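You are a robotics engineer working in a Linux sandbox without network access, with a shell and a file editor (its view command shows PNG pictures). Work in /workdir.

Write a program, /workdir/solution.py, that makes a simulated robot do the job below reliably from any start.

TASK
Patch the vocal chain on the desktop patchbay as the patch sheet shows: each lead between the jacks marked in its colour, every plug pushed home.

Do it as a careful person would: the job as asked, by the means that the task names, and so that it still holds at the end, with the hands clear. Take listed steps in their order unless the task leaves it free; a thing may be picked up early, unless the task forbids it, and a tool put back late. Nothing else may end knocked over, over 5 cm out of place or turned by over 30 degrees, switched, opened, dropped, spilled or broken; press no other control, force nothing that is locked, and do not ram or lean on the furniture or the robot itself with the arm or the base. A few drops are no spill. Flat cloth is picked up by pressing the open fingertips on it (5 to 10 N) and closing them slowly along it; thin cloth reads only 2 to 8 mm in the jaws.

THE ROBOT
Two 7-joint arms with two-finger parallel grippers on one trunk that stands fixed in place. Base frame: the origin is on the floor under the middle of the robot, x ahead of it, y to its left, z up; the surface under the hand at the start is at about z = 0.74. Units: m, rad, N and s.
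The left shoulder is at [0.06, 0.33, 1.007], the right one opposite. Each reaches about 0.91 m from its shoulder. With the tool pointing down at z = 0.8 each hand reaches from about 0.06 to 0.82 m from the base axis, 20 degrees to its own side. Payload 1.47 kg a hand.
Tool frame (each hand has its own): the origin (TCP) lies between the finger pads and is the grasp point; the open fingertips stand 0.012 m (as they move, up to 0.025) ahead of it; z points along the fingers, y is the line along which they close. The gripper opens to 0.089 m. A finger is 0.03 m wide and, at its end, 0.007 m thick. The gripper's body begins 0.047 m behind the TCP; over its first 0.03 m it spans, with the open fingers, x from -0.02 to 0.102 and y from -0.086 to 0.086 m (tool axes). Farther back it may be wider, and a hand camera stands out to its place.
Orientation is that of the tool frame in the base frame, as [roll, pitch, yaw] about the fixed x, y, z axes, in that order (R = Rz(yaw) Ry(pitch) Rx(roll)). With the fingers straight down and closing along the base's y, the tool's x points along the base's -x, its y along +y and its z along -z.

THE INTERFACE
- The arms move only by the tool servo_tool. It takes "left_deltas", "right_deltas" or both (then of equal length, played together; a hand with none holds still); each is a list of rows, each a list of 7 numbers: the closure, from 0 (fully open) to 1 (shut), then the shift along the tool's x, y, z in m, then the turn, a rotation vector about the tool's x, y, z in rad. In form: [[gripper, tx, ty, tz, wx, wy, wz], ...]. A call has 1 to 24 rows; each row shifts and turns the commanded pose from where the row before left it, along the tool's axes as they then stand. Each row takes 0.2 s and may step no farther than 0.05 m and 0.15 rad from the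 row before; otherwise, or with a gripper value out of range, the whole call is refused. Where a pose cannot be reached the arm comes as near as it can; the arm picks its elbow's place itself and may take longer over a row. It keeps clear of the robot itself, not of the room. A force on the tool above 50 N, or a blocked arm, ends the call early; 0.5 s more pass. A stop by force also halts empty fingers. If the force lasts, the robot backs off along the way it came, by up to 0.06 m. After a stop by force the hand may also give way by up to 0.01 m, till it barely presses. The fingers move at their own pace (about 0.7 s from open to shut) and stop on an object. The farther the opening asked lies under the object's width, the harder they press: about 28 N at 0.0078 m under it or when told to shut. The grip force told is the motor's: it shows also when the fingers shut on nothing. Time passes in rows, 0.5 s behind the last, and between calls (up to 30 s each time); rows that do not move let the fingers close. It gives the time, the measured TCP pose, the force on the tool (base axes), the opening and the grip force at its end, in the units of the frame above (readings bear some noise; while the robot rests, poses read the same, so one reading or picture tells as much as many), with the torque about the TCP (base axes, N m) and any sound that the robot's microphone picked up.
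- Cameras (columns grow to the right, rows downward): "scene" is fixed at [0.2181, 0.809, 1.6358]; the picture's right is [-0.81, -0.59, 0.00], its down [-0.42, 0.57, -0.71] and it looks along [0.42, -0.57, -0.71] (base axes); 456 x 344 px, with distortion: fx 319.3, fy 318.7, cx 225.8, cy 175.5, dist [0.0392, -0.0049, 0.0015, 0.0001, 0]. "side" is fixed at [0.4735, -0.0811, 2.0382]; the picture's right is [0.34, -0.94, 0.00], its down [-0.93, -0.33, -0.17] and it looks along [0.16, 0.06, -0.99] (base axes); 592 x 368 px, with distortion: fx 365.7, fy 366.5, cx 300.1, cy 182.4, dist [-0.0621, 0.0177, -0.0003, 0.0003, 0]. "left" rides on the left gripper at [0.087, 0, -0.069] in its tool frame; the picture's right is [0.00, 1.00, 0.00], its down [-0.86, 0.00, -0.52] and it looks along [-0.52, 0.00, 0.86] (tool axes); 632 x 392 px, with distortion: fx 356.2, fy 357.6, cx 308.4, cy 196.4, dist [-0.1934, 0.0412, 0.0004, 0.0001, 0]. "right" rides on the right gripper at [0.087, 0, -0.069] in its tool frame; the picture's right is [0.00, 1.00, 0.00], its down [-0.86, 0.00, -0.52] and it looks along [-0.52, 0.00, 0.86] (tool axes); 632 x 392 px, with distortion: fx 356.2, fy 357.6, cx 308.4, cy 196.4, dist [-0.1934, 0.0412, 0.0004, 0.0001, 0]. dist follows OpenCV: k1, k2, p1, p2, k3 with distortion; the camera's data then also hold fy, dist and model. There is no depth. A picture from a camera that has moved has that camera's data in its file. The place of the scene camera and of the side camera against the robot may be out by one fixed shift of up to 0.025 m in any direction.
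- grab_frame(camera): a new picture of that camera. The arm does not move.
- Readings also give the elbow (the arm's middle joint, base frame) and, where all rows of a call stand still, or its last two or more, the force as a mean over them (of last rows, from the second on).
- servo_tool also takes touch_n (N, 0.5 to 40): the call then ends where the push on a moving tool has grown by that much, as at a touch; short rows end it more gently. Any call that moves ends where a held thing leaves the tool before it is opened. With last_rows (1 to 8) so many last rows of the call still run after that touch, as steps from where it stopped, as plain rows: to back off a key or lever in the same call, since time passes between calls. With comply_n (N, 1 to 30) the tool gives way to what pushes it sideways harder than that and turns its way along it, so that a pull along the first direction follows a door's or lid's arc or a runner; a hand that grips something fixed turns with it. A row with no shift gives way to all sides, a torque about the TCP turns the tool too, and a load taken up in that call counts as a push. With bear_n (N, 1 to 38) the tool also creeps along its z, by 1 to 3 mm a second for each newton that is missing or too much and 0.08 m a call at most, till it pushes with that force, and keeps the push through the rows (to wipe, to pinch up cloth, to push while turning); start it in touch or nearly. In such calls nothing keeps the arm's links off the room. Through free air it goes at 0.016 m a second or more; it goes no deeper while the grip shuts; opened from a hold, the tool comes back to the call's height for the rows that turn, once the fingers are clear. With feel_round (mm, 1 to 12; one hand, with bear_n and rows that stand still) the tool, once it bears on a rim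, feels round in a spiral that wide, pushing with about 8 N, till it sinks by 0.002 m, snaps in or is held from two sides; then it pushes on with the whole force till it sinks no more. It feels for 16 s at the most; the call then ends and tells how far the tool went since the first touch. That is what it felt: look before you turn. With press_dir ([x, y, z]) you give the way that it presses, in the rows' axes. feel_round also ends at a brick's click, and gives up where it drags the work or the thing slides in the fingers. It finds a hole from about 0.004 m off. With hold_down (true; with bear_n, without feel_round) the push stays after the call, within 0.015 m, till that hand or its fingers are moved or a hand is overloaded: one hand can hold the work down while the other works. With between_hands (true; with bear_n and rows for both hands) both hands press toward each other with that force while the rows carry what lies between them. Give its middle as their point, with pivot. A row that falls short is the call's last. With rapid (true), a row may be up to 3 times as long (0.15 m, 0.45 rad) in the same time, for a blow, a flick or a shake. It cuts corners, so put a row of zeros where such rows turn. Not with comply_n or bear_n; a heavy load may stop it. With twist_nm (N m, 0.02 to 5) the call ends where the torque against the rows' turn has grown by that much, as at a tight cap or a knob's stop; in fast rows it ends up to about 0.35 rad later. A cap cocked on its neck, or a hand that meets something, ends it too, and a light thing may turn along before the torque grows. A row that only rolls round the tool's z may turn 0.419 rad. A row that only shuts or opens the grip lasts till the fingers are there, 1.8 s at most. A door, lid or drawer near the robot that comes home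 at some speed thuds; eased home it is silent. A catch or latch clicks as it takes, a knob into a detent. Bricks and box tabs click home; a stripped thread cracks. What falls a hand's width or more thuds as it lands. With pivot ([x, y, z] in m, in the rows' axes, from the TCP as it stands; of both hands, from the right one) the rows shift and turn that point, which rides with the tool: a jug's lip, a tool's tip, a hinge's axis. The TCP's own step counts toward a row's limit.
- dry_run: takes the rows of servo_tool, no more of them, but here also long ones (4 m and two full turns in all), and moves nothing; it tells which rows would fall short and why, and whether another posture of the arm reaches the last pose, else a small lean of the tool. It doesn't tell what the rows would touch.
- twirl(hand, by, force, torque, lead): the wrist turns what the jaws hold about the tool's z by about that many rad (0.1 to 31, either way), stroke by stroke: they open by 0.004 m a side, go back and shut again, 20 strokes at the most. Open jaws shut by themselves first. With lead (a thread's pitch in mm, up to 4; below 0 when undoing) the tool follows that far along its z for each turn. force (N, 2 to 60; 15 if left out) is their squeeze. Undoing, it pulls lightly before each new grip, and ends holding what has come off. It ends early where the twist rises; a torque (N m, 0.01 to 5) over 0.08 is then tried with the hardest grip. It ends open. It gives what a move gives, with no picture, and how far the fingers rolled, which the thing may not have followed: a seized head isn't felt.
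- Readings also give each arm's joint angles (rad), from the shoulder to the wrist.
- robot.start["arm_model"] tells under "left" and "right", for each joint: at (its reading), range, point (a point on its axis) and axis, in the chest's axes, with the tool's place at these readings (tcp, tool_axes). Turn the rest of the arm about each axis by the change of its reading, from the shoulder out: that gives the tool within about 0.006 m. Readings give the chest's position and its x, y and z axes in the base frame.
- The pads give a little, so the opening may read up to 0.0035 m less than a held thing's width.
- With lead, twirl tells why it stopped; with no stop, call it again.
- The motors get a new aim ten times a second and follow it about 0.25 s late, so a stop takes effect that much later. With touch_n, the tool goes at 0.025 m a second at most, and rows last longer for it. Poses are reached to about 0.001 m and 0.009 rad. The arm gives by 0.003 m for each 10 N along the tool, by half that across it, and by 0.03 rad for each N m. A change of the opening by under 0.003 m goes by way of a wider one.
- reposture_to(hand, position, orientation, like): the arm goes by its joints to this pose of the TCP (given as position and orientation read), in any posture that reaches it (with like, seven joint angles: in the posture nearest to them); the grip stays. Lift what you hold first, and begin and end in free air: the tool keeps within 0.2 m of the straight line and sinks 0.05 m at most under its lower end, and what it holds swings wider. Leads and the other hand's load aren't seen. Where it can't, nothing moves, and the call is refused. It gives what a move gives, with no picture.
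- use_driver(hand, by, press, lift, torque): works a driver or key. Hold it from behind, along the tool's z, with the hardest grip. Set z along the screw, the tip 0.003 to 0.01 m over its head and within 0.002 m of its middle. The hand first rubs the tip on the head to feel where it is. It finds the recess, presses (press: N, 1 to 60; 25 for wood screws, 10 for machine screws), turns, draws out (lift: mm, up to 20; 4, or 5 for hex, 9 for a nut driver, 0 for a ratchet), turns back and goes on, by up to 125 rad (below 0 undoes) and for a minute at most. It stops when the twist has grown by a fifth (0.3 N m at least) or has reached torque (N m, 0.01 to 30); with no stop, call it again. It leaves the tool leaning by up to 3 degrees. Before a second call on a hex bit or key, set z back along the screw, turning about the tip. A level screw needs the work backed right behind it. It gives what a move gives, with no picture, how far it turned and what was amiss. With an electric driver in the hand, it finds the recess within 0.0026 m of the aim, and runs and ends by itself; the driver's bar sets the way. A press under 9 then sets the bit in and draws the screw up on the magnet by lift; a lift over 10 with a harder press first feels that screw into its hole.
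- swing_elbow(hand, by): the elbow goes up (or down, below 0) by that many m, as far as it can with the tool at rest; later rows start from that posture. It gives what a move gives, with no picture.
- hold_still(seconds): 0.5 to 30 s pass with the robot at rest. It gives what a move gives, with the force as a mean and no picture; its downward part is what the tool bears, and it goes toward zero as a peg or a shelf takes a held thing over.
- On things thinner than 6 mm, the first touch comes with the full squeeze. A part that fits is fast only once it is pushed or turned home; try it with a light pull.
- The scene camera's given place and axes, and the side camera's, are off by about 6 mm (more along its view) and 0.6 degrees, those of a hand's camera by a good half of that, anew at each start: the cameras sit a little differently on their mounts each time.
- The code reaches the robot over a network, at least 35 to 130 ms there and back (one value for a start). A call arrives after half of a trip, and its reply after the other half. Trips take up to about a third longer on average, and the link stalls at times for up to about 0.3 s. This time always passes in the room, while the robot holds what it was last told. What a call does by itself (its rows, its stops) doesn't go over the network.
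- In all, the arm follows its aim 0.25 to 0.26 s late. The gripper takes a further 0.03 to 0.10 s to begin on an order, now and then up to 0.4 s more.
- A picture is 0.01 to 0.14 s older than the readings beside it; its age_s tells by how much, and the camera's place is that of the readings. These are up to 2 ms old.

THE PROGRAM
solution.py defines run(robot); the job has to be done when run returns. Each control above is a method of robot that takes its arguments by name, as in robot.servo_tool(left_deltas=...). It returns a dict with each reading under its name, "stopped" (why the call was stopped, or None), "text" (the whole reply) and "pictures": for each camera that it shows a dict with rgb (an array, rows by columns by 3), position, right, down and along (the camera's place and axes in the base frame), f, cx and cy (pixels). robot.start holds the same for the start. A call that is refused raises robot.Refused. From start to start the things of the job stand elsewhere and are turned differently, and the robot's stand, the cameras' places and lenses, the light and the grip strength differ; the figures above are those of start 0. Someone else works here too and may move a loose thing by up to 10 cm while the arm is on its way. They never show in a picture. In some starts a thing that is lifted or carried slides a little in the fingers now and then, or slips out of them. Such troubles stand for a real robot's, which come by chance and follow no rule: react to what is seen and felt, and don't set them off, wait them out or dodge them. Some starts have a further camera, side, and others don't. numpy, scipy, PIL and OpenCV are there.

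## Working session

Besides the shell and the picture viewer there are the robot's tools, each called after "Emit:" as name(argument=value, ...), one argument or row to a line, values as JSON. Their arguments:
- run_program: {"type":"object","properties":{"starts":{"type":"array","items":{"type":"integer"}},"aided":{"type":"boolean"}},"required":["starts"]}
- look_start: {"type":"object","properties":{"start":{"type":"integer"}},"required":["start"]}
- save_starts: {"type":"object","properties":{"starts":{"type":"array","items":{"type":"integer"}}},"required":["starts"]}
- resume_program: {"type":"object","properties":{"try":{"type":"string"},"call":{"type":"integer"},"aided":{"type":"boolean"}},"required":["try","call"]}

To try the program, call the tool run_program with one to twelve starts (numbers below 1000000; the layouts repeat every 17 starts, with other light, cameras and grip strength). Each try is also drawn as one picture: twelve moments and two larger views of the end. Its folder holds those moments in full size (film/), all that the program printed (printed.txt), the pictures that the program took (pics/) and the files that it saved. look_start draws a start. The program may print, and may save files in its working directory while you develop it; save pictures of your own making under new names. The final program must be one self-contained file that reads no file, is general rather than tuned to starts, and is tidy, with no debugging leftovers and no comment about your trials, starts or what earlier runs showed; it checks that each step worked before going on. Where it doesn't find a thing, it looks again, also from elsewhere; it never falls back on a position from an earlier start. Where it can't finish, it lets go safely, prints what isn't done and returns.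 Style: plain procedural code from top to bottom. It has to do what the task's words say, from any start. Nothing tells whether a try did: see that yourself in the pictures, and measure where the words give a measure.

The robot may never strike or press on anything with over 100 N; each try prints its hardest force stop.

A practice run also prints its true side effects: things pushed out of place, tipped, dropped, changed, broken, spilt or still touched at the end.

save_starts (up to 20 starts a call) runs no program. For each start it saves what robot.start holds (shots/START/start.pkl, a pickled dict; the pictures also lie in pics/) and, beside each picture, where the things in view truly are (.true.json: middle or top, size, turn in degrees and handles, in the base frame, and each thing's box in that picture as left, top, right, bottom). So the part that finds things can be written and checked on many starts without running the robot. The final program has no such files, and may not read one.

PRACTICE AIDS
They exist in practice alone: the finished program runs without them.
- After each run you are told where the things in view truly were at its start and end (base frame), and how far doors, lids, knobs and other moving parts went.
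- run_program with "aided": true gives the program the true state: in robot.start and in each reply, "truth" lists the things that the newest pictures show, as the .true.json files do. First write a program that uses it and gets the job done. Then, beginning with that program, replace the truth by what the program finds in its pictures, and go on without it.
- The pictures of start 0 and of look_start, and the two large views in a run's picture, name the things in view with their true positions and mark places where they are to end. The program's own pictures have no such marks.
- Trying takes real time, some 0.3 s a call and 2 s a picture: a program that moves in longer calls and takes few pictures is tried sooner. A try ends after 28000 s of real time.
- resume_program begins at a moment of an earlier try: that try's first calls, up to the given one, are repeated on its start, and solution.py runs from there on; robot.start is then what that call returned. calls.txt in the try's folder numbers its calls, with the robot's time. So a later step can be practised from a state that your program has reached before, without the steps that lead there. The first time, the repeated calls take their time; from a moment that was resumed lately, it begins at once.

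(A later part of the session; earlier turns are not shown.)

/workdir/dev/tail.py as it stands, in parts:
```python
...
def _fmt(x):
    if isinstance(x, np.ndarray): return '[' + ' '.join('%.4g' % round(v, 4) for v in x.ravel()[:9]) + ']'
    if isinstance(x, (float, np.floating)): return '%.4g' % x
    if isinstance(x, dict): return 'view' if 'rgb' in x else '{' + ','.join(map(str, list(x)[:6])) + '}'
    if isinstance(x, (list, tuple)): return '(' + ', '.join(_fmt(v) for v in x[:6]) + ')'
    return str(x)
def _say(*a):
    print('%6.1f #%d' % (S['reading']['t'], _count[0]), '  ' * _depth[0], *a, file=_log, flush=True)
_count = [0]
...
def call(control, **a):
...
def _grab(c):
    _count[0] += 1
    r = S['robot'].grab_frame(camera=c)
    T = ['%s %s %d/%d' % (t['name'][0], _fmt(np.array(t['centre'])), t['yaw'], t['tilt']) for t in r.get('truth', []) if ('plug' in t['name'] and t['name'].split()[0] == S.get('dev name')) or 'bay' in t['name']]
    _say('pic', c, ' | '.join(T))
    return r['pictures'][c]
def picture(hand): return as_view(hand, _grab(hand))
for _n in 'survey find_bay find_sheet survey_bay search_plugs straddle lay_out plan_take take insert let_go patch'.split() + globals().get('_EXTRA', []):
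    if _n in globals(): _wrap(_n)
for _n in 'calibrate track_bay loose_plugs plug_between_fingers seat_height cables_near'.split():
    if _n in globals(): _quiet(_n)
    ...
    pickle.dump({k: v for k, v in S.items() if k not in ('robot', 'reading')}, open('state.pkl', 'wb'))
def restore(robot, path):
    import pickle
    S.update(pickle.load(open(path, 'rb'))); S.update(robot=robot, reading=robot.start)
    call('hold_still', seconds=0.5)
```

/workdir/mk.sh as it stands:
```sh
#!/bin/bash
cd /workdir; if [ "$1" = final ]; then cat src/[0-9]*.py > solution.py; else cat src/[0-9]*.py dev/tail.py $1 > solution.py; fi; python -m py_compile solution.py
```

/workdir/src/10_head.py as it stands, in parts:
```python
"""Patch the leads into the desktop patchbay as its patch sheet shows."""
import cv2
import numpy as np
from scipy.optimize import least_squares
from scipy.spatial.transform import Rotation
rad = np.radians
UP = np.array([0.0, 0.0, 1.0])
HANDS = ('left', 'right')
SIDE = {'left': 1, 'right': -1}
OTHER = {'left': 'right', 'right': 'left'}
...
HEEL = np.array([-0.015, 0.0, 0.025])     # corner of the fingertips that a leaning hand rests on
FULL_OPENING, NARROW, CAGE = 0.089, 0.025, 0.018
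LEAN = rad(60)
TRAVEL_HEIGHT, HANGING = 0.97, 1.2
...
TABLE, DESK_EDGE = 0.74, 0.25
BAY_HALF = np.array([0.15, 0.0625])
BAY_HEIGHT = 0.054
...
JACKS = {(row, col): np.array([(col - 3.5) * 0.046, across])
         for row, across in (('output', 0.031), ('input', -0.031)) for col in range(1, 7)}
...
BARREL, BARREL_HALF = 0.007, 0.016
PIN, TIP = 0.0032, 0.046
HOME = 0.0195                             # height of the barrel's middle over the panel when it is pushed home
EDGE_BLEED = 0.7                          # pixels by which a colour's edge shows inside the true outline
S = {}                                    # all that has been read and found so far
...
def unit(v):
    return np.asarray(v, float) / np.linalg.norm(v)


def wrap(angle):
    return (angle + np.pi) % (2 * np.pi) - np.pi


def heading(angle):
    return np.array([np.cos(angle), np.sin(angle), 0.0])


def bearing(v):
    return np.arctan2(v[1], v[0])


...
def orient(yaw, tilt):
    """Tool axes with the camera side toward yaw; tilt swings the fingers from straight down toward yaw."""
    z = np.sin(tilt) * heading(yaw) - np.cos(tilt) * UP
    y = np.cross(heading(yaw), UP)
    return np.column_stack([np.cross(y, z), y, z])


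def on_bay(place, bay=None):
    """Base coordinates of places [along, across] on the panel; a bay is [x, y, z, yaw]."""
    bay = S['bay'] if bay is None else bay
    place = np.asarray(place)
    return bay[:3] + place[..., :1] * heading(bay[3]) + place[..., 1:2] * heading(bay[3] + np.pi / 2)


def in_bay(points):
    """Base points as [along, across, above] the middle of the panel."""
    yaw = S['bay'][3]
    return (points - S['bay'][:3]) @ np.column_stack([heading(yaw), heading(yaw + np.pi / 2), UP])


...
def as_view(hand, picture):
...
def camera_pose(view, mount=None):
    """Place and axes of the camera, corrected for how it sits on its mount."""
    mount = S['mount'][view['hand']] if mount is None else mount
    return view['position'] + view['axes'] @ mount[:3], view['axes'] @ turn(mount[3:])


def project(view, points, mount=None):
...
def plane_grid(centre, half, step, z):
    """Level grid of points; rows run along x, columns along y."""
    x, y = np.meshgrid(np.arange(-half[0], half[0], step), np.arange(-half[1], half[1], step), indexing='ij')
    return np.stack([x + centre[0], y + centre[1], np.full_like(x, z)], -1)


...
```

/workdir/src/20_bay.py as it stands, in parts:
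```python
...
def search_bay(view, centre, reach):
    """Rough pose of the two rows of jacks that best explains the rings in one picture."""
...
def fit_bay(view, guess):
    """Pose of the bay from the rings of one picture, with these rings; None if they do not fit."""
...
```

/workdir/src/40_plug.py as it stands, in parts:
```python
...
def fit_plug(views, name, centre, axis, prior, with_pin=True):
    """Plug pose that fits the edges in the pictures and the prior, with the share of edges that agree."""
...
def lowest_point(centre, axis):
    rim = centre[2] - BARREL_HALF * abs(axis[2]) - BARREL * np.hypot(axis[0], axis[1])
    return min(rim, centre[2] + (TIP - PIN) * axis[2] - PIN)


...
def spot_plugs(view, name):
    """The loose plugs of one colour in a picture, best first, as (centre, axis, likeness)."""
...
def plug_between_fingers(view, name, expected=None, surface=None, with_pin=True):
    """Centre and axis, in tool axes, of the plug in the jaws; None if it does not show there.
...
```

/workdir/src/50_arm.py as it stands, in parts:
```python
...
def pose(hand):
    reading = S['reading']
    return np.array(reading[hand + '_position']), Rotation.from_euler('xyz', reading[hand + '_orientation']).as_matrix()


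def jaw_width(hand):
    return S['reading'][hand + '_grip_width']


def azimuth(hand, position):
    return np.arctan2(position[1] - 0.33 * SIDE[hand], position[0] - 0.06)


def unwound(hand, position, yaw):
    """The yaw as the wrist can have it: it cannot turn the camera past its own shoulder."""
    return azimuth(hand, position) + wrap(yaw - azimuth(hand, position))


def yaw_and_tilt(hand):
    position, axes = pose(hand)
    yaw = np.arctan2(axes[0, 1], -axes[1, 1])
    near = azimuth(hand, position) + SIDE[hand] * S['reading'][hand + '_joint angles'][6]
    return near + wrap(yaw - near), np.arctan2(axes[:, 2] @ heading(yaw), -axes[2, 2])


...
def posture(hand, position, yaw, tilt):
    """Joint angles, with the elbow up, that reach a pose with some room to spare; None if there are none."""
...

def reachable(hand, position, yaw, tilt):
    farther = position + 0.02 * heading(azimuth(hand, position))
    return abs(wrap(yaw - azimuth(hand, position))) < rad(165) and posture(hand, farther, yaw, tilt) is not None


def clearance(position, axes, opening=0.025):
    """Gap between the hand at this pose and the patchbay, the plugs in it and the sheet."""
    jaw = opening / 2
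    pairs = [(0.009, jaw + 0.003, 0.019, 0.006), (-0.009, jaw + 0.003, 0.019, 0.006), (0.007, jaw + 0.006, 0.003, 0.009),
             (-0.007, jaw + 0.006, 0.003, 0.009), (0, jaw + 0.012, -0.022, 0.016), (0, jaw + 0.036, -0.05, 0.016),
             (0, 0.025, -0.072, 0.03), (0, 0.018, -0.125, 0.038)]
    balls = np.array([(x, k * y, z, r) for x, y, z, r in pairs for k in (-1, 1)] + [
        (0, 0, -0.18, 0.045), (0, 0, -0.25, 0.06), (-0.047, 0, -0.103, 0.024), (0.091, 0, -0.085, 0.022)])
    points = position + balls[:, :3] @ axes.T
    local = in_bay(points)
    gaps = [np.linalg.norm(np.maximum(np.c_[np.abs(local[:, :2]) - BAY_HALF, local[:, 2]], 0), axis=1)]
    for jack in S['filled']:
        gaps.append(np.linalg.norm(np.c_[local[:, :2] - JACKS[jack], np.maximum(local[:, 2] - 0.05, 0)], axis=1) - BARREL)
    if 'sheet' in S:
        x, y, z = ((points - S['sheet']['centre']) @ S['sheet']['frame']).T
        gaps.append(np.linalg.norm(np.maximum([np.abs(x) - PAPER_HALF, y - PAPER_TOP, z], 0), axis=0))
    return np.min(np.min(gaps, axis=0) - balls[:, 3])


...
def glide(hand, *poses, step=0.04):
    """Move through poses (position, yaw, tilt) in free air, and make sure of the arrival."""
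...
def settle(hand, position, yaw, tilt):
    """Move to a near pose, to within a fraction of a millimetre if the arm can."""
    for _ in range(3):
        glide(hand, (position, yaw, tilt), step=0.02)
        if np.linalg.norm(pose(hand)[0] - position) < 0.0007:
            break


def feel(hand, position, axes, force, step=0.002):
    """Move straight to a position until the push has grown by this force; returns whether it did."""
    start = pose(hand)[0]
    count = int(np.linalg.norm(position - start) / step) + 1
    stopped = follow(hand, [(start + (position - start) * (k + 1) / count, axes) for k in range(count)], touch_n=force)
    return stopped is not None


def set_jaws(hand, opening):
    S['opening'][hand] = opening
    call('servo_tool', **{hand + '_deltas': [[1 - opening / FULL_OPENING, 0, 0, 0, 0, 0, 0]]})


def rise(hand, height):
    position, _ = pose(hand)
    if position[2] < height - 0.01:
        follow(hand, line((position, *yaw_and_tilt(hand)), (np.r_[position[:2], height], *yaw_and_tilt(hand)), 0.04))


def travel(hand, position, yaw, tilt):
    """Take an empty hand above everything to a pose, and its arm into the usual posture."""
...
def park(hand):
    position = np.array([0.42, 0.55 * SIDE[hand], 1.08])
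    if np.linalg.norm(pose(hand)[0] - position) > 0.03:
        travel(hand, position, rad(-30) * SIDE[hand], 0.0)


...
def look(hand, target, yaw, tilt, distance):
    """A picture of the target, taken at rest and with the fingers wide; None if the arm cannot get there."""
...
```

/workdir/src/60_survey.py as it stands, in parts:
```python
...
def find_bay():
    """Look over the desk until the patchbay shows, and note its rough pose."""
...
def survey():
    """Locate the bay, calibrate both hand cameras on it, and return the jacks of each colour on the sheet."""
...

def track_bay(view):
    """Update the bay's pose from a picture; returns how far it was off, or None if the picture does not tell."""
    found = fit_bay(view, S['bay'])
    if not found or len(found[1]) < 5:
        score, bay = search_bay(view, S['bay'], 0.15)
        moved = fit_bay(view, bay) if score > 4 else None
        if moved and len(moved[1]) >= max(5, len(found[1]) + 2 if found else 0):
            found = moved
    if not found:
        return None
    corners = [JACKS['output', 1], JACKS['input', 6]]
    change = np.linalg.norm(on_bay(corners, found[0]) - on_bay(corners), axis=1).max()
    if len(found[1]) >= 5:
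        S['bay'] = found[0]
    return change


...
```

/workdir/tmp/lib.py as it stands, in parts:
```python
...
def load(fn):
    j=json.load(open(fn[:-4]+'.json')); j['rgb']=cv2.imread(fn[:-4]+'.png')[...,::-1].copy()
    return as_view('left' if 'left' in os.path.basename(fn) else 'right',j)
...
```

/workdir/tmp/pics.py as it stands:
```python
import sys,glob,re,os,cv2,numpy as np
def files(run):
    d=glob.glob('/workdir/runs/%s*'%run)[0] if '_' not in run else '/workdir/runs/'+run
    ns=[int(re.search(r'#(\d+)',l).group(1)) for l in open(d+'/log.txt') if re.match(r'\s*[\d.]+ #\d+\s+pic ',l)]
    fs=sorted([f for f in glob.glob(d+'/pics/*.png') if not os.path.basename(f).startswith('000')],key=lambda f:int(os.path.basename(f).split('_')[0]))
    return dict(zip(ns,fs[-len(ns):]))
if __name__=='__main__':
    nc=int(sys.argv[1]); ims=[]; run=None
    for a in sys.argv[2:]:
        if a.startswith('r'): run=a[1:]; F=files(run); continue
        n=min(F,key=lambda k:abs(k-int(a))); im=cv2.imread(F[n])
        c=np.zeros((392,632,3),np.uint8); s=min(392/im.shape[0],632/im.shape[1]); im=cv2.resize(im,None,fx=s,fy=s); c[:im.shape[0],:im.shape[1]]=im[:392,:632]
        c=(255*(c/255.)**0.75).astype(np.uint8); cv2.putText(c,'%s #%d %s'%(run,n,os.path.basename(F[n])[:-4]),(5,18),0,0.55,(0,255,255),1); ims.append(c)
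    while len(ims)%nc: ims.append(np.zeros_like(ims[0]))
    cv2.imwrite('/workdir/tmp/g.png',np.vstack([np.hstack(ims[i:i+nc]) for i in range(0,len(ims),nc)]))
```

```bash
cd /workdir; cut -c1-260 runs/012_start3/log.txt; grep -n "" runs/012_start3/calls.txt | tail -22 | cut -c1-300; python tmp/pics.py 3 r012 4 7 9 11 13 15 18; 
```

```text
 159.4 #2  . servo r 15 {'touch_n': 5} [0.4768 -0.1021 0.8475] [169 -27] F [-0.1, 0.8, -0.5] w 0.0139 q [-1.2 -0.3 1.8 2.5 -0.3 0.3 -2]  
 164.7 #3  . servo r 24 {'touch_n': 30} [0.4756 -0.1021 0.8303] [169 -27] F [4.2, 2.7, 0.2] w 0.0139 q [-1.3 -0.3 1.9 2.5 -0.3 0.2 -2]  
 164.7 #4  pic right p [0.493 -0.105 0.804] -92/0 | p [0.406 -0.19 0.747] -81/90 | d [0.546 0.002 0.767] -101/0
 167.3 #6  . servo r 1  [0.4755 -0.1021 0.8303] [169 -27] F [0.2, 0.2, 0.2] w 0.025 q [-1.3 -0.3 1.9 2.5 -0.3 0.2 -2]  
 167.3 #7  pic right p [0.493 -0.105 0.804] -92/1 | p [0.406 -0.19 0.747] -81/90 | d [0.546 0.002 0.767] -101/0
 169.3 #8  . servo r 7  [0.4846 -0.1037 0.8592] [168 -10] F [-0.4, -0.2, -0.8] w 0.025 q [-1.6 -0.2 2.1 2.3 0.1 0.6 -2.5]  
 170.1 #9  . servo r 1  [0.4861 -0.1047 0.8596] [169 -10] F [0.3, -0.4, 0.1] w 0.025 q [-1.6 -0.2 2.1 2.3 0.1 0.6 -2.5]  
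 170.9 #10  . servo r 1  [0.4864 -0.1032 0.8597] [169 -10] F [0.3, -0.8, 0.5] w 0.025 q [-1.6 -0.2 2.1 2.3 0.1 0.6 -2.5]  
 170.9 #11  pic right p [0.493 -0.105 0.804] -92/1 | p [0.406 -0.19 0.747] -81/90 | d [0.546 0.002 0.767] -101/0
 171.9 #12  . servo r 1  [0.4863 -0.1032 0.8596] [169 -10] F [-0.1, 0.4, 0.2] w 0.0096 q [-1.6 -0.2 2.1 2.3 0.1 0.6 -2.5]  
 171.9 #13  pic right p [0.493 -0.105 0.804] -92/1 | p [0.406 -0.19 0.747] -81/90 | d [0.546 0.002 0.767] -101/0
 174.4 #14  . servo r 17 {'touch_n': 5} [0.4868 -0.1032 0.8538] [169 -10] F [0.1, -0.2, 1.2] w 0.0096 q [-1.6 -0.2 2.1 2.3 0.1 0.6 -2.5] stopped in row 9 (right hand): the force on the tool changed by as much as was asked; the commanded pose now lies on the ro
 174.4 #15  pic right p [0.493 -0.105 0.804] -92/1 | p [0.406 -0.19 0.747] -81/90 | d [0.546 0.002 0.767] -101/0
 177.5 #16  . servo r 12 {'touch_n': 25} [0.4875 -0.1028 0.8495] [169 -10] F [-4.9, -4.0, 16.4] w 0.0104 q [-1.6 -0.3 2.1 2.3 0.2 0.6 -2.5]  
 177.5 #17  pic right p [0.494 -0.105 0.8] -91/2 | p [0.406 -0.19 0.747] -81/90 | d [0.546 0.002 0.767] -101/0
 179.4 #18  . servo r 1  [0.4872 -0.1027 0.85] [169 -10] F [0.5, 0.8, 0.2] w 0.0247 q [-1.6 -0.2 2.1 2.3 0.2 0.6 -2.5]  
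 181.3 #19  . servo r 7  [0.4276 -0.0918 0.8737] [169 -30] F [0.6, 0.0, 0.4] w 0.0247 q [-1.3 0.3 2 2.5 -1.1 0.7 -1.4]  
 181.3 #20  pic right p [0.493 -0.105 0.8] -90/1 | p [0.406 -0.19 0.747] -81/90 | d [0.546 0.002 0.767] -101/0
111:111 153.5 s grab_frame
112:112 154.8 s servo_tool
113:113 155.8 s hold_still
114:114 159.4 s servo_tool
115:115 164.7 s servo_tool
116:116 164.8 s grab_frame
117:117 165.9 s hold_still
118:118 167.3 s servo_tool
119:119 167.3 s grab_frame
120:120 169.3 s servo_tool
121:121 170.1 s servo_tool
122:122 170.9 s servo_tool
123:123 170.9 s grab_frame
124:124 171.9 s servo_tool
125:125 172.0 s grab_frame
126:126 174.4 s servo_tool
127:127 174.5 s grab_frame
128:128 177.5 s servo_tool
129:129 177.6 s grab_frame
130:130 179.4 s servo_tool
131:131 181.3 s servo_tool
132:132 181.4 s grab_frame
```

View /workdir/tmp/g.png

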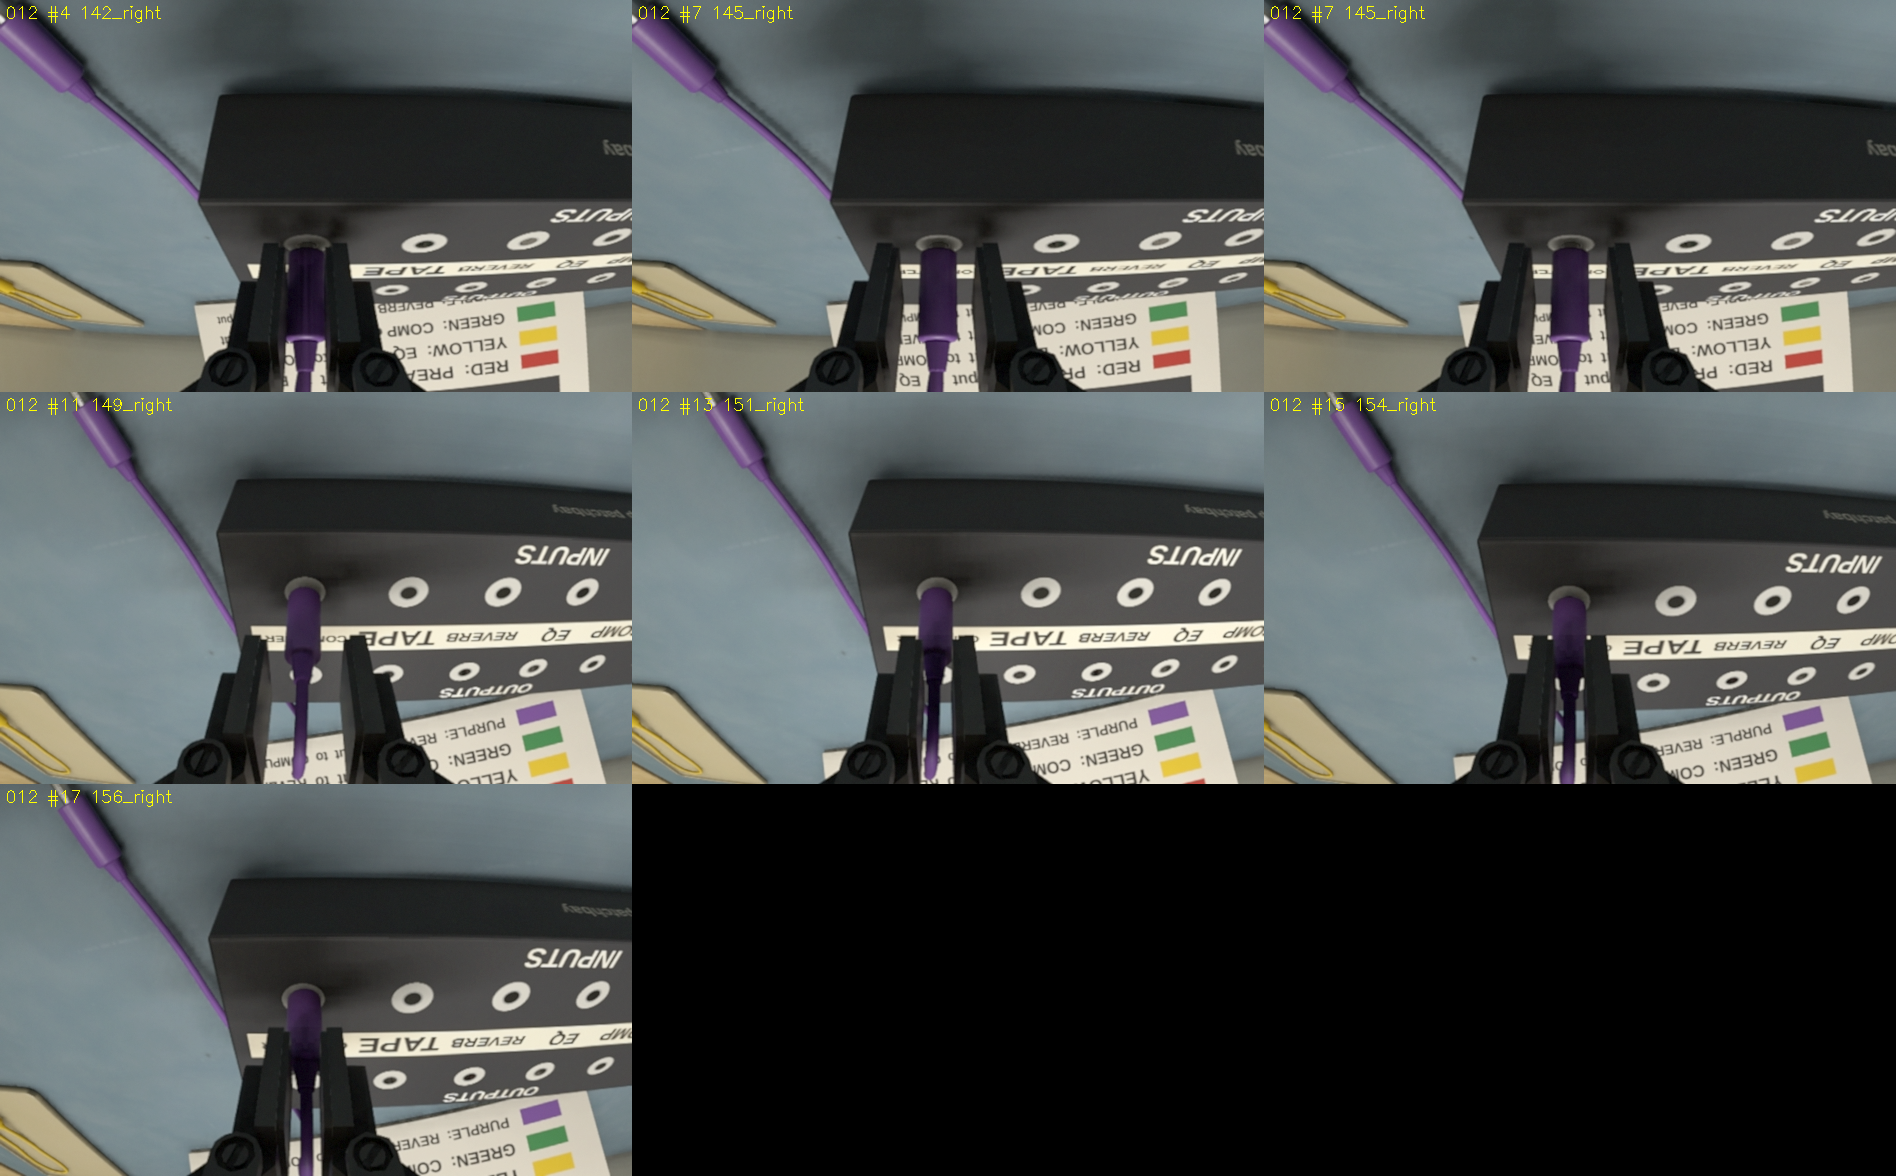

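```bash
cd /workdir; cp -r src tmp/src_v1; python - <<'EOF'
import re
p='src/10_head.py'; s=open(p).read()
s=s.replace("FULL_OPENING, NARROW, CAGE = 0.089, 0.025, 0.018","FULL_OPENING, NARROW, CAGE, COLLAR = 0.089, 0.025, 0.0165, 0.009")
s=s.replace("HOME = 0.0195                             # height of the barrel's middle over the panel when it is pushed home",
"HOME = 0.0163                             # height of the barrel's middle over the panel when it is pushed home\nSTICK_OUT = 0.005                         # how far the barrel should stand out beyond the fingers")
s=s.replace('"""Patch the leads into the desktop patchbay as its patch sheet shows."""\nimport cv2','"""Patch the leads into the desktop patchbay as its patch sheet shows."""\nfrom itertools import combinations, permutations\n\nimport cv2')
open(p,'w').write(s)

p='src/50_arm.py'; s=open(p).read()
s=s.replace('''def reachable(hand, position, yaw, tilt):
    farther = position + 0.02 * heading(azimuth(hand, position))
    return abs(wrap(yaw - azimuth(hand, position))) < rad(165) and posture(hand, farther, yaw, tilt) is not None
''','''def wrist_turn(hand, position, yaw):
    return abs(wrap(yaw - azimuth(hand, position)))


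def reachable(hand, position, yaw, tilt):
    farther = position + 0.02 * heading(azimuth(hand, position))
    return wrist_turn(hand, position, yaw) < rad(165) and posture(hand, farther, yaw, tilt) is not None
''')
s=s.replace('''def clearance(position, axes, opening=0.025):
    """Gap between the hand at this pose and the patchbay, the plugs in it and the sheet."""
    jaw = opening / 2
''','''def clearance(position, yaw, tilt):
    """Gap between the hand at this pose and the patchbay, the plugs in it and the sheet."""
    jaw, axes = NARROW / 2, orient(yaw, tilt)
''')
open(p,'w').write(s)

p='src/60_survey.py'; s=open(p).read()
i=s.index('def track_bay')
s=s[:i]+'''def bay_in_place(view):
    """Whether a picture leaves the bay where it is thought to be; a steep one also refreshes its pose."""
    found = fit_bay(view, S['bay'])
    count = len(found[1]) if found else 0
    if count < 5:
        score, bay = search_bay(view, S['bay'], 0.15)
        elsewhere = fit_bay(view, bay) if score > 3 else None
        if elsewhere and len(elsewhere[1]) >= count + 3:
            return False
    if count >= 5 and unit(camera_pose(view)[0] - S['bay'][:3])[2] > 0.7:
        S['bay'] = found[0]
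    corners = [JACKS['output', 1], JACKS['input', 6]]
    return count < 5 or np.linalg.norm(on_bay(corners, found[0]) - on_bay(corners), axis=1).max() < 0.004


def anchors(name):
    """Where a lead is plugged in."""
    return [on_bay(JACKS[jack]) for jack, colour in S['filled'].items() if colour == name]


def loose_plugs(view, name):
    """The plugs of one colour that a picture shows lying about, as (centre, axis)."""
    plugs = []
    for centre, axis, likeness in spot_plugs(view, name):
        surface = S['panel'] if np.all(np.abs(in_bay(centre)[:2]) < BAY_HALF) and centre[2] > S['panel'] else TABLE
        slope = axis[2]

        def prior(c, a):
            gap = lowest_point(c, a) - surface
            return [gap / (0.003 if gap > 0 else 0.0005), (a[2] - slope) / 0.1]

        centre, axis, agree = fit_plug([view], name, centre, axis, prior, with_pin=False)
        seated = any(np.linalg.norm(project(view, centre) - project(view, anchor + HOME * UP))
                     < 0.016 * view['f'][0] / np.linalg.norm(centre - view['position']) for anchor in anchors(name))
        if likeness > 0.68 and agree > 0.55 and not seated:
            plugs.append((centre, axis))
    return plugs


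def search_plugs(name):
    """Look for the loose plugs of a colour: first where they were last, then all over the desk."""
    places = [(0.6, 0.52), (0.6, -0.52), (0.42, 0.0), (0.42, 0.28), (0.42, -0.28), (0.62, 0.2), (0.62, -0.2), (0.7, 0.0)]
    if name in S['last seen']:
        last = S['last seen'][name][:2]
        places = [tuple(last)] + sorted(places, key=lambda place: np.linalg.norm(place - last))
    places = [place for place in places if all(np.linalg.norm(place - anchor[:2]) < 0.45 for anchor in anchors(name))]
    for turned in (False, True):
        for x, y in places:
            for hand in sorted(HANDS, key=lambda h: abs(pose(h)[0][1] - y)):
                if turned:
                    yaw, tilt = azimuth(hand, (x, y)), rad(50)
                elif abs(y) > 0.35:
                    yaw, tilt = azimuth(hand, (x, y)), rad(31)
                else:
                    yaw, tilt = rad(-160) * SIDE[hand], rad(10)
                view = look(hand, (x, y, TABLE), yaw, tilt, 0.38) if SIDE[hand] * y > -0.3 else None
                if view:
                    if not bay_in_place(view):
                        raise RuntimeError('the patchbay has moved')
                    for colour in S['colours'].keys() - S['last seen'].keys():
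                        for centre, _ in loose_plugs(view, colour):
                            S['last seen'][colour] = centre
                    plugs = loose_plugs(view, name)
                    if plugs:
                        return plugs
                    break
    raise RuntimeError(f'no loose {name} plug was found')
'''
open(p,'w').write(s)
EOF
cat > src/70_handle.py <<'EOF'


# ---------------------------------------------------------------- picking plugs up

def over_plug(centre, yaw, height=0.0):
    """The upright hand's pose with its fingertips round a plug's barrel, or this much above that."""
    return centre + (HEEL[2] - 0.0052 + height) * UP, yaw, 0.0


def leaning_at(centre, yaw, tilt=LEAN):
    """The hand's pose as it leans back along a plug that lies on the table, with its heel next to the barrel."""
    heel = np.r_[centre[:2], TABLE + 0.0012] - (0.0012 + 0.0138 * (1 - tilt / LEAN)) * heading(yaw)
    return heel - orient(yaw, tilt) @ HEEL, yaw, tilt


def can_pick(hand, centre, yaw):
    return (clearance(*over_plug(centre, yaw, 0.003)) > 0.003
            and all(reachable(hand, *over_plug(centre, yaw, height)) for height in (0, 0.1)))


def can_lean(hand, centre, yaw):
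    poses = [leaning_at(centre, yaw, tilt) for tilt in (0, LEAN / 2, LEAN)]
    return (centre[0] + min(0, TIP * np.cos(yaw)) > DESK_EDGE + 0.04
            and all(clearance(*goal) > 0.02 for goal in poses) and all(reachable(hand, *goal) for goal in poses))


def straddle(hand, name, centre, axis, backward):
    """Lower the fingers round a loose plug, with the camera over its tip or, if backward, over its cable."""
    def aim(height):
        return over_plug(centre, bearing(axis) + np.pi * backward, height)

    park(OTHER[hand])
    rise(hand, TRAVEL_HEIGHT)
    S['opening'][hand] = NARROW
    travel(hand, *aim(0.1))
    height = 0.1
    for _ in range(6):
        view = picture(hand)
        plugs = [plug for plug in loose_plugs(view, name) if np.linalg.norm(plug[0] - centre) < 0.03]
        if not plugs:
            raise RuntimeError(f'the {name} plug is not where it was seen')
        seen = min(plugs, key=lambda plug: np.linalg.norm(plug[0] - centre))
        steady = np.linalg.norm((seen[0] - centre)[:2]) < 0.006 and abs(wrap(bearing(seen[1]) - bearing(axis))) < 0.15
        centre, axis = seen
        S['last seen'][name] = centre
        if not can_pick(hand, *aim(0)[:2]) and not can_pick(hand, centre, aim(0)[1]):
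            raise RuntimeError(f'the {hand} hand cannot get at the {name} plug')
        if steady and height < 0.1:
            break
        height = 0.05 if steady else height
        glide(hand, aim(height))
    settle(hand, *aim(0.016))
    position, yaw, _ = aim(0)
    if feel(hand, position, orient(yaw, 0), 4):
        if pose(hand)[0][2] > position[2] + 0.003:
            raise RuntimeError(f'the fingers met something above the {name} plug')
        glide(hand, (pose(hand)[0] + 0.001 * UP, yaw, 0))
    return centre, axis


def grip(hand, name):
    set_jaws(hand, 0.0)
    if not 0.0105 < jaw_width(hand) < 0.0165:
        set_jaws(hand, NARROW)
        raise RuntimeError(f'the fingers did not close on the barrel of the {name} plug')
    S['holding'][hand] = name


def release(hand, opening):
    S['holding'].pop(hand, None)
    set_jaws(hand, opening)


def set_down(hand, centre, yaw):
    """Lower the plug, which the upright hand holds just above a place, onto the table."""
    position, _, _ = over_plug(np.r_[centre[:2], TABLE + BARREL], yaw)
    if feel(hand, position - 0.0005 * UP, orient(yaw, 0), 4):
        glide(hand, (pose(hand)[0] + 0.0005 * UP, yaw, 0))


def lane(y):
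    """The point at this y of the free strip of table in front of the patchbay."""
    front = on_bay([(-BAY_HALF[0], -BAY_HALF[1]), (BAY_HALF[0], -BAY_HALF[1])])[:, 0]
    return np.array([np.clip(front.min() - 0.09, DESK_EDGE + 0.06, 0.41), y, TABLE + BARREL])


def lay_out(name, plugs, jack):
    """Lift a whole lead by one plug and lay it straight in front of the bay."""
    options = [(hand, centre, axis, backward) for backward in (True, False)
               for centre, axis in sorted(plugs, key=lambda plug: abs(plug[0][1]))
               for hand in sorted(HANDS, key=lambda h: -SIDE[h] * centre[1])]
    for hand, centre, axis, backward in options:
        if can_pick(hand, centre, bearing(axis) + np.pi * backward):
            break
    else:
        raise RuntimeError(f'no hand can get at the {name} lead')
    centre, axis = straddle(hand, name, centre, axis, backward)
    grip(hand, name)
    side = SIDE[hand]
    position, yaw, _ = over_plug(centre, bearing(axis) + np.pi * backward)
    end = lane(-side * np.clip(0.27 - side * on_bay(JACKS[jack])[1], 0.1, 0.24))
    end_yaw = -side * np.pi / 2 + np.pi * backward
    shoulder = np.array([0.06, 0.33 * side, 0])
    drawn_in = position + heading(bearing(shoulder - position)) * max(0, np.linalg.norm((position - shoulder)[:2]) - 0.44)
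    glide(hand, (position + 0.12 * UP, yaw, 0), (np.r_[drawn_in[:2], HANGING], yaw, 0),
          (np.array([end[0], end[1] + 0.34 * side, HANGING]), end_yaw, 0), step=0.025)
    call('hold_still', seconds=1.0)
    glide(hand, over_plug(end, end_yaw, 0.015), step=0.02)
    set_down(hand, end, end_yaw)
    release(hand, NARROW + 0.01)
    S['last seen'][name] = end


def plan_take(name, centre, axis):
    """The hand for leaning over this plug, and the place and yaw to move it to first, if any."""
    options = []
    for hand in HANDS:
        if not can_pick(hand, centre, bearing(axis)):
            continue
        start = unwound(hand, centre, bearing(axis))
        strain = max(0.0, wrist_turn(hand, centre, start) - rad(140))
        if centre[2] < TABLE + 0.013 and abs(start + SIDE[hand] * np.pi / 2) < rad(50):
            options.append((strain, hand, None))
        for yaw in -SIDE[hand] * rad(np.arange(60, 121, 15)):
            for place in plane_grid((0.4, centre[1]), (0.12, 0.24), 0.02, TABLE + BARREL).reshape(-1, 3):
                rear = place - 0.08 * heading(yaw)
                slack = all(np.linalg.norm((rear - anchor)[:2]) < 0.2 for anchor in anchors(name))
                if slack and abs(yaw - start) < rad(135):
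                    swing = np.linalg.norm(rear - centre + 0.08 * heading(start))
                    options.append((0.03 + strain + swing + 0.06 * abs(yaw - start), hand, (place, yaw)))
    for _, hand, elsewhere in sorted(options, key=lambda option: option[0]):
        if can_lean(hand, *(elsewhere or (centre, bearing(axis)))):
            return hand, elsewhere
    return None


def stick_out(held):
    """How far the barrel stands out beyond the fingers."""
    centre, axis = held
    return (centre - HEEL * [-1, 1, 1]) @ axis + BARREL_HALF


def firmly_held(held):
    return 0 < stick_out(held) < 0.012 and rad(-5) < np.arctan2(held[1][0], held[1][2]) < rad(42)


def take(hand, name, centre, axis, elsewhere):
    """Get a plug into the leaning grip, in which it points away from the hand; returns its pose in the tool."""
    centre, axis = straddle(hand, name, centre, axis, False)
    yaw = bearing(axis)
    if elsewhere:
        grip(hand, name)
        lift, above = max(0.02, centre[2] - TABLE), over_plug(centre, yaw, 0.02)
        centre, yaw = elsewhere
        glide(hand, above, over_plug(centre, yaw, lift), over_plug(centre, yaw, 0.012), step=0.02)
        set_down(hand, centre, yaw)
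        S['last seen'][name] = centre
    release(hand, CAGE)
    glide(hand, *[leaning_at(centre, yaw, tilt) for tilt in np.linspace(0, LEAN, 11)[1:]])
    for _ in range(4):
        grip(hand, name)
        held = plug_between_fingers(picture(hand), name, surface=TABLE)
        if held is None:
            break
        slide = stick_out(held) - STICK_OUT
        if abs(slide) < 0.0025 and firmly_held(held):
            return held
        release(hand, CAGE)
        position = np.r_[(pose(hand)[0] + slide * heading(yaw))[:2], leaning_at(centre, yaw)[0][2]]
        glide(hand, (position, yaw, LEAN), step=0.005)
    raise RuntimeError(f'the {name} plug sits badly in the fingers')


# ---------------------------------------------------------------- plugging in

def over_jack(jack, held, yaw, height, back=0.0):
    """The hand's pose at which the held plug is upright, its tip this high over a jack or back from it."""
    tilt = -np.arctan2(held[1][0], held[1][2])
    tip = on_bay(JACKS[jack]) + height * UP + back * heading(yaw)
    return tip - orient(yaw, tilt) @ (held[0] + TIP * held[1]), yaw, tilt


def on_shoulder(jack, yaw, height):
    """The hand's pose with the ends of its fingers this high over a jack."""
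    tilt = rad(-10)
    return on_bay(JACKS[jack]) + height * UP - orient(yaw, tilt) @ [-0.003, 0, HEEL[2]], yaw, tilt


def tip_height(hand, held):
    origin, axes = pose(hand)
    return (origin + axes @ (held[0] + TIP * held[1]))[2] - S['panel']


def jack_yaw(hand, jack, held):
    """The hand's yaw at a jack: its camera to the front of the bay, as far as wrist and other plugs allow."""
    options = []
    for change in rad(np.arange(-60, 61, 10)):
        position, yaw, tilt = over_jack(jack, held, S['bay'][3] - np.pi / 2 + change, -0.02)
        own_way = SIDE[hand] * wrap(yaw - azimuth(hand, position)) < 0
        if own_way and wrist_turn(hand, position, yaw) < rad(155) and reachable(hand, position, yaw, tilt):
            options.append((min(clearance(position, yaw, tilt), 0.006) - 0.003 * abs(change), yaw))
    if not options:
        raise RuntimeError(f'the {hand} hand cannot get at the jack')
    return max(options)[1]


def check_hold(hand, name, held):
    """Look at the held plug and at the bay; returns the plug's pose in the tool, corrected if it has slid."""
    view = picture(hand)
    if not bay_in_place(view):
        raise RuntimeError('the patchbay has moved')
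    plug_between_fingers(view, name, expected=held)
    return held


def insert(hand, name, jack, held):
    """Carry the held plug to its jack, push it in and let go of it; returns the height of its barrel's top."""
    position, (yaw, tilt) = pose(hand)[0], yaw_and_tilt(hand)
    lifted = position + 0.07 * UP, yaw, tilt
    yaw = jack_yaw(hand, jack, held)
    glide(hand, lifted, over_jack(jack, held, yaw, 0.06, JACKS[jack][1] + BAY_HALF[1] + 0.05), step=0.025)
    held = check_hold(hand, name, held)
    glide(hand, over_jack(jack, held, yaw, 0.06), over_jack(jack, held, yaw, 0.015), step=0.02)
    held = check_hold(hand, name, held)
    settle(hand, *over_jack(jack, held, yaw, 0.004))
    position, _, tilt = over_jack(jack, held, yaw, -0.009)
    if feel(hand, position, orient(yaw, tilt), 5, step=0.001) and tip_height(hand, held) > -0.004:
        plug_between_fingers(picture(hand), name, expected=held, surface=S['panel'])
        call('servo_tool', **{hand + '_deltas': [[1, 0, 0, 0, 0, 0, 0]] * 3}, bear_n=10, feel_round=6,
             press_dir=(-UP @ orient(yaw, tilt)).tolist())
        if tip_height(hand, held) > -0.004:
            raise RuntimeError(f'the {name} plug did not find its jack')
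    feel(hand, pose(hand)[0] - (tip_height(hand, held) + TIP - HOME) * UP, orient(yaw, tilt), 25)
    release(hand, NARROW)
    S['filled'][jack] = name
    picture(hand)
    return tip_height(hand, held) + TIP + BARREL_HALF


def press_home(hand, jack, top):
    """Press on the shoulder of a plug with the fingers round its cable; returns how far it stays proud."""
    position, (yaw, tilt) = pose(hand)[0], yaw_and_tilt(hand)
    glide(hand, (position + 0.03 * UP, yaw, tilt), on_shoulder(jack, yaw, top + 0.008), step=0.015)
    settle(hand, *on_shoulder(jack, yaw, top + 0.008))
    set_jaws(hand, COLLAR)
    position, _, tilt = on_shoulder(jack, yaw, HOME + BARREL_HALF)
    for _ in range(2):
        feel(hand, position - 0.01 * UP, orient(yaw, tilt), 28, step=0.001)
        proud = pose(hand)[0][2] - position[2]
        if proud < 0.001:
            break
    picture(hand)
    set_jaws(hand, NARROW)
    return proud


def back_off(hand):
    """Leave a plug toward the front, where its cable is not."""
    position, (yaw, _) = pose(hand)[0], yaw_and_tilt(hand)
    glide(hand, (position + 0.025 * heading(yaw) + 0.025 * UP, yaw, rad(-15)),
          (position + 0.08 * heading(yaw) + 0.07 * UP, yaw, rad(-25)),
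          (position + 0.15 * heading(yaw) + 0.11 * UP, yaw, rad(-25)), step=0.02)
    picture(hand)


# ---------------------------------------------------------------- the job

def let_go():
    """Put down whatever is held, and lift both hands."""
    for hand in HANDS:
        if hand in S['holding'] and jaw_width(hand) > 0.003:
            position, (yaw, tilt) = pose(hand)[0], yaw_and_tilt(hand)
            if position[2] > TABLE + 0.035:
                rise(hand, S['panel'] + 0.09)
                place = lane(position[1])
                glide(hand, over_plug(place, yaw, 0.1), leaning_at(place, -SIDE[hand] * np.pi / 2), step=0.02)
        if S['opening'][hand] < NARROW:
            release(hand, NARROW)
        rise(hand, TRAVEL_HEIGHT)


def patch(name, jack):
    """One try at getting a loose plug of this colour into a jack."""
    plugs = search_plugs(name)
    if not anchors(name) and name not in S['laid out']:
        lay_out(name, plugs, jack)
        S['laid out'].add(name)
        plugs = search_plugs(name)
    centre, axis = min(plugs, key=lambda plug: np.linalg.norm(plug[0] - S['last seen'][name]))
    plan = plan_take(name, centre, axis)
    if plan is None:
        raise RuntimeError(f'no hand can get at the {name} plug')
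    hand, elsewhere = plan
    top = insert(hand, name, jack, take(hand, name, centre, axis, elsewhere))
    proud = press_home(hand, jack, top)
    back_off(hand)
    S['last seen'][name] = lane(on_bay(JACKS[jack])[1])
    print(name, jack, round(1000 * proud, 1))


def best_order(plan):
    """The order of the leads in which the hand least often reaches over a plug to the row behind it."""
    def crowding(order):
        return sum(0.3 ** abs(plan[earlier][0][1] - plan[later][1][1]) for earlier, later in combinations(order, 2))

    return min(permutations(plan), key=crowding)


def run(robot):
    S.update(robot=robot, reading=robot.start, model=robot.start['arm_model'], chest=np.array(robot.start['chest position']),
             mount={hand: np.zeros(6) for hand in HANDS}, opening={hand: FULL_OPENING for hand in HANDS},
             panel=TABLE + BAY_HEIGHT, white={}, filled={}, holding={})
    S['last seen'], S['laid out'] = {}, set()
    plan = survey()
    for name in best_order(plan):
        for jack in plan[name]:
            for _ in range(3):
                try:
                    patch(name, jack)
                    break
                except (RuntimeError, robot.Refused) as trouble:
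                    print(trouble)
                    let_go()
                    find_bay()
    for hand in HANDS:
        park(hand)
EOF
python - <<'EOF'
p='/workdir/src/70_handle.py'; s=open(p).read()
s=s.replace("if not can_pick(hand, *aim(0)[:2]) and not can_pick(hand, centre, aim(0)[1]):","if not can_pick(hand, centre, aim(0)[1]):")
open(p,'w').write(s)
p='/workdir/dev/tail.py'; s=open(p).read()
s=s.replace("'survey find_bay find_sheet survey_bay search_plugs straddle lay_out plan_take take insert let_go patch'","'survey find_bay find_sheet survey_bay search_plugs straddle lay_out plan_take take insert press_home let_go patch unplug sweep inspect'")
s=s.replace("'calibrate track_bay loose_plugs","'calibrate bay_in_place jack_yaw best_order loose_plugs")
s=s.replace("""    _say('pic', c, ' | '.join(T))
""","""    o, R = as_view(c, r['pictures'][c])['tool']
    near = [(np.array(t['centre']) - o) @ R for t in r.get('truth', []) if 'plug' in t['name'] and np.linalg.norm(t['centre'] - o) < 0.045]
    _say('pic', c, ' | '.join(T), *(['intool'] + [_fmt(n) for n in near] if near else []))
    S.setdefault('dev truth', {})[_count[0]] = r.get('truth', [])
    S.setdefault('dev state', {})[_count[0]] = {k: __import__('copy').deepcopy(S[k]) for k in ('bay', 'filled', 'last seen', 'laid out', 'opening', 'holding', 'panel') if k in S}
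""")
s=s.replace("""def restore(robot, path):
    import pickle
    S.update(pickle.load(open(path, 'rb'))); S.update(robot=robot, reading=robot.start)
""","""def restore(robot, path, n=None):
    import pickle
    S.update(pickle.load(open(path, 'rb'))); S.update(robot=robot, reading=robot.start)
    if n: S.update(S['dev state'][max(k for k in S['dev state'] if k <= n)]); _count[0] = n
""")
open(p,'w').write(s)
EOF
./mk.sh
```

```text
(no output)
```

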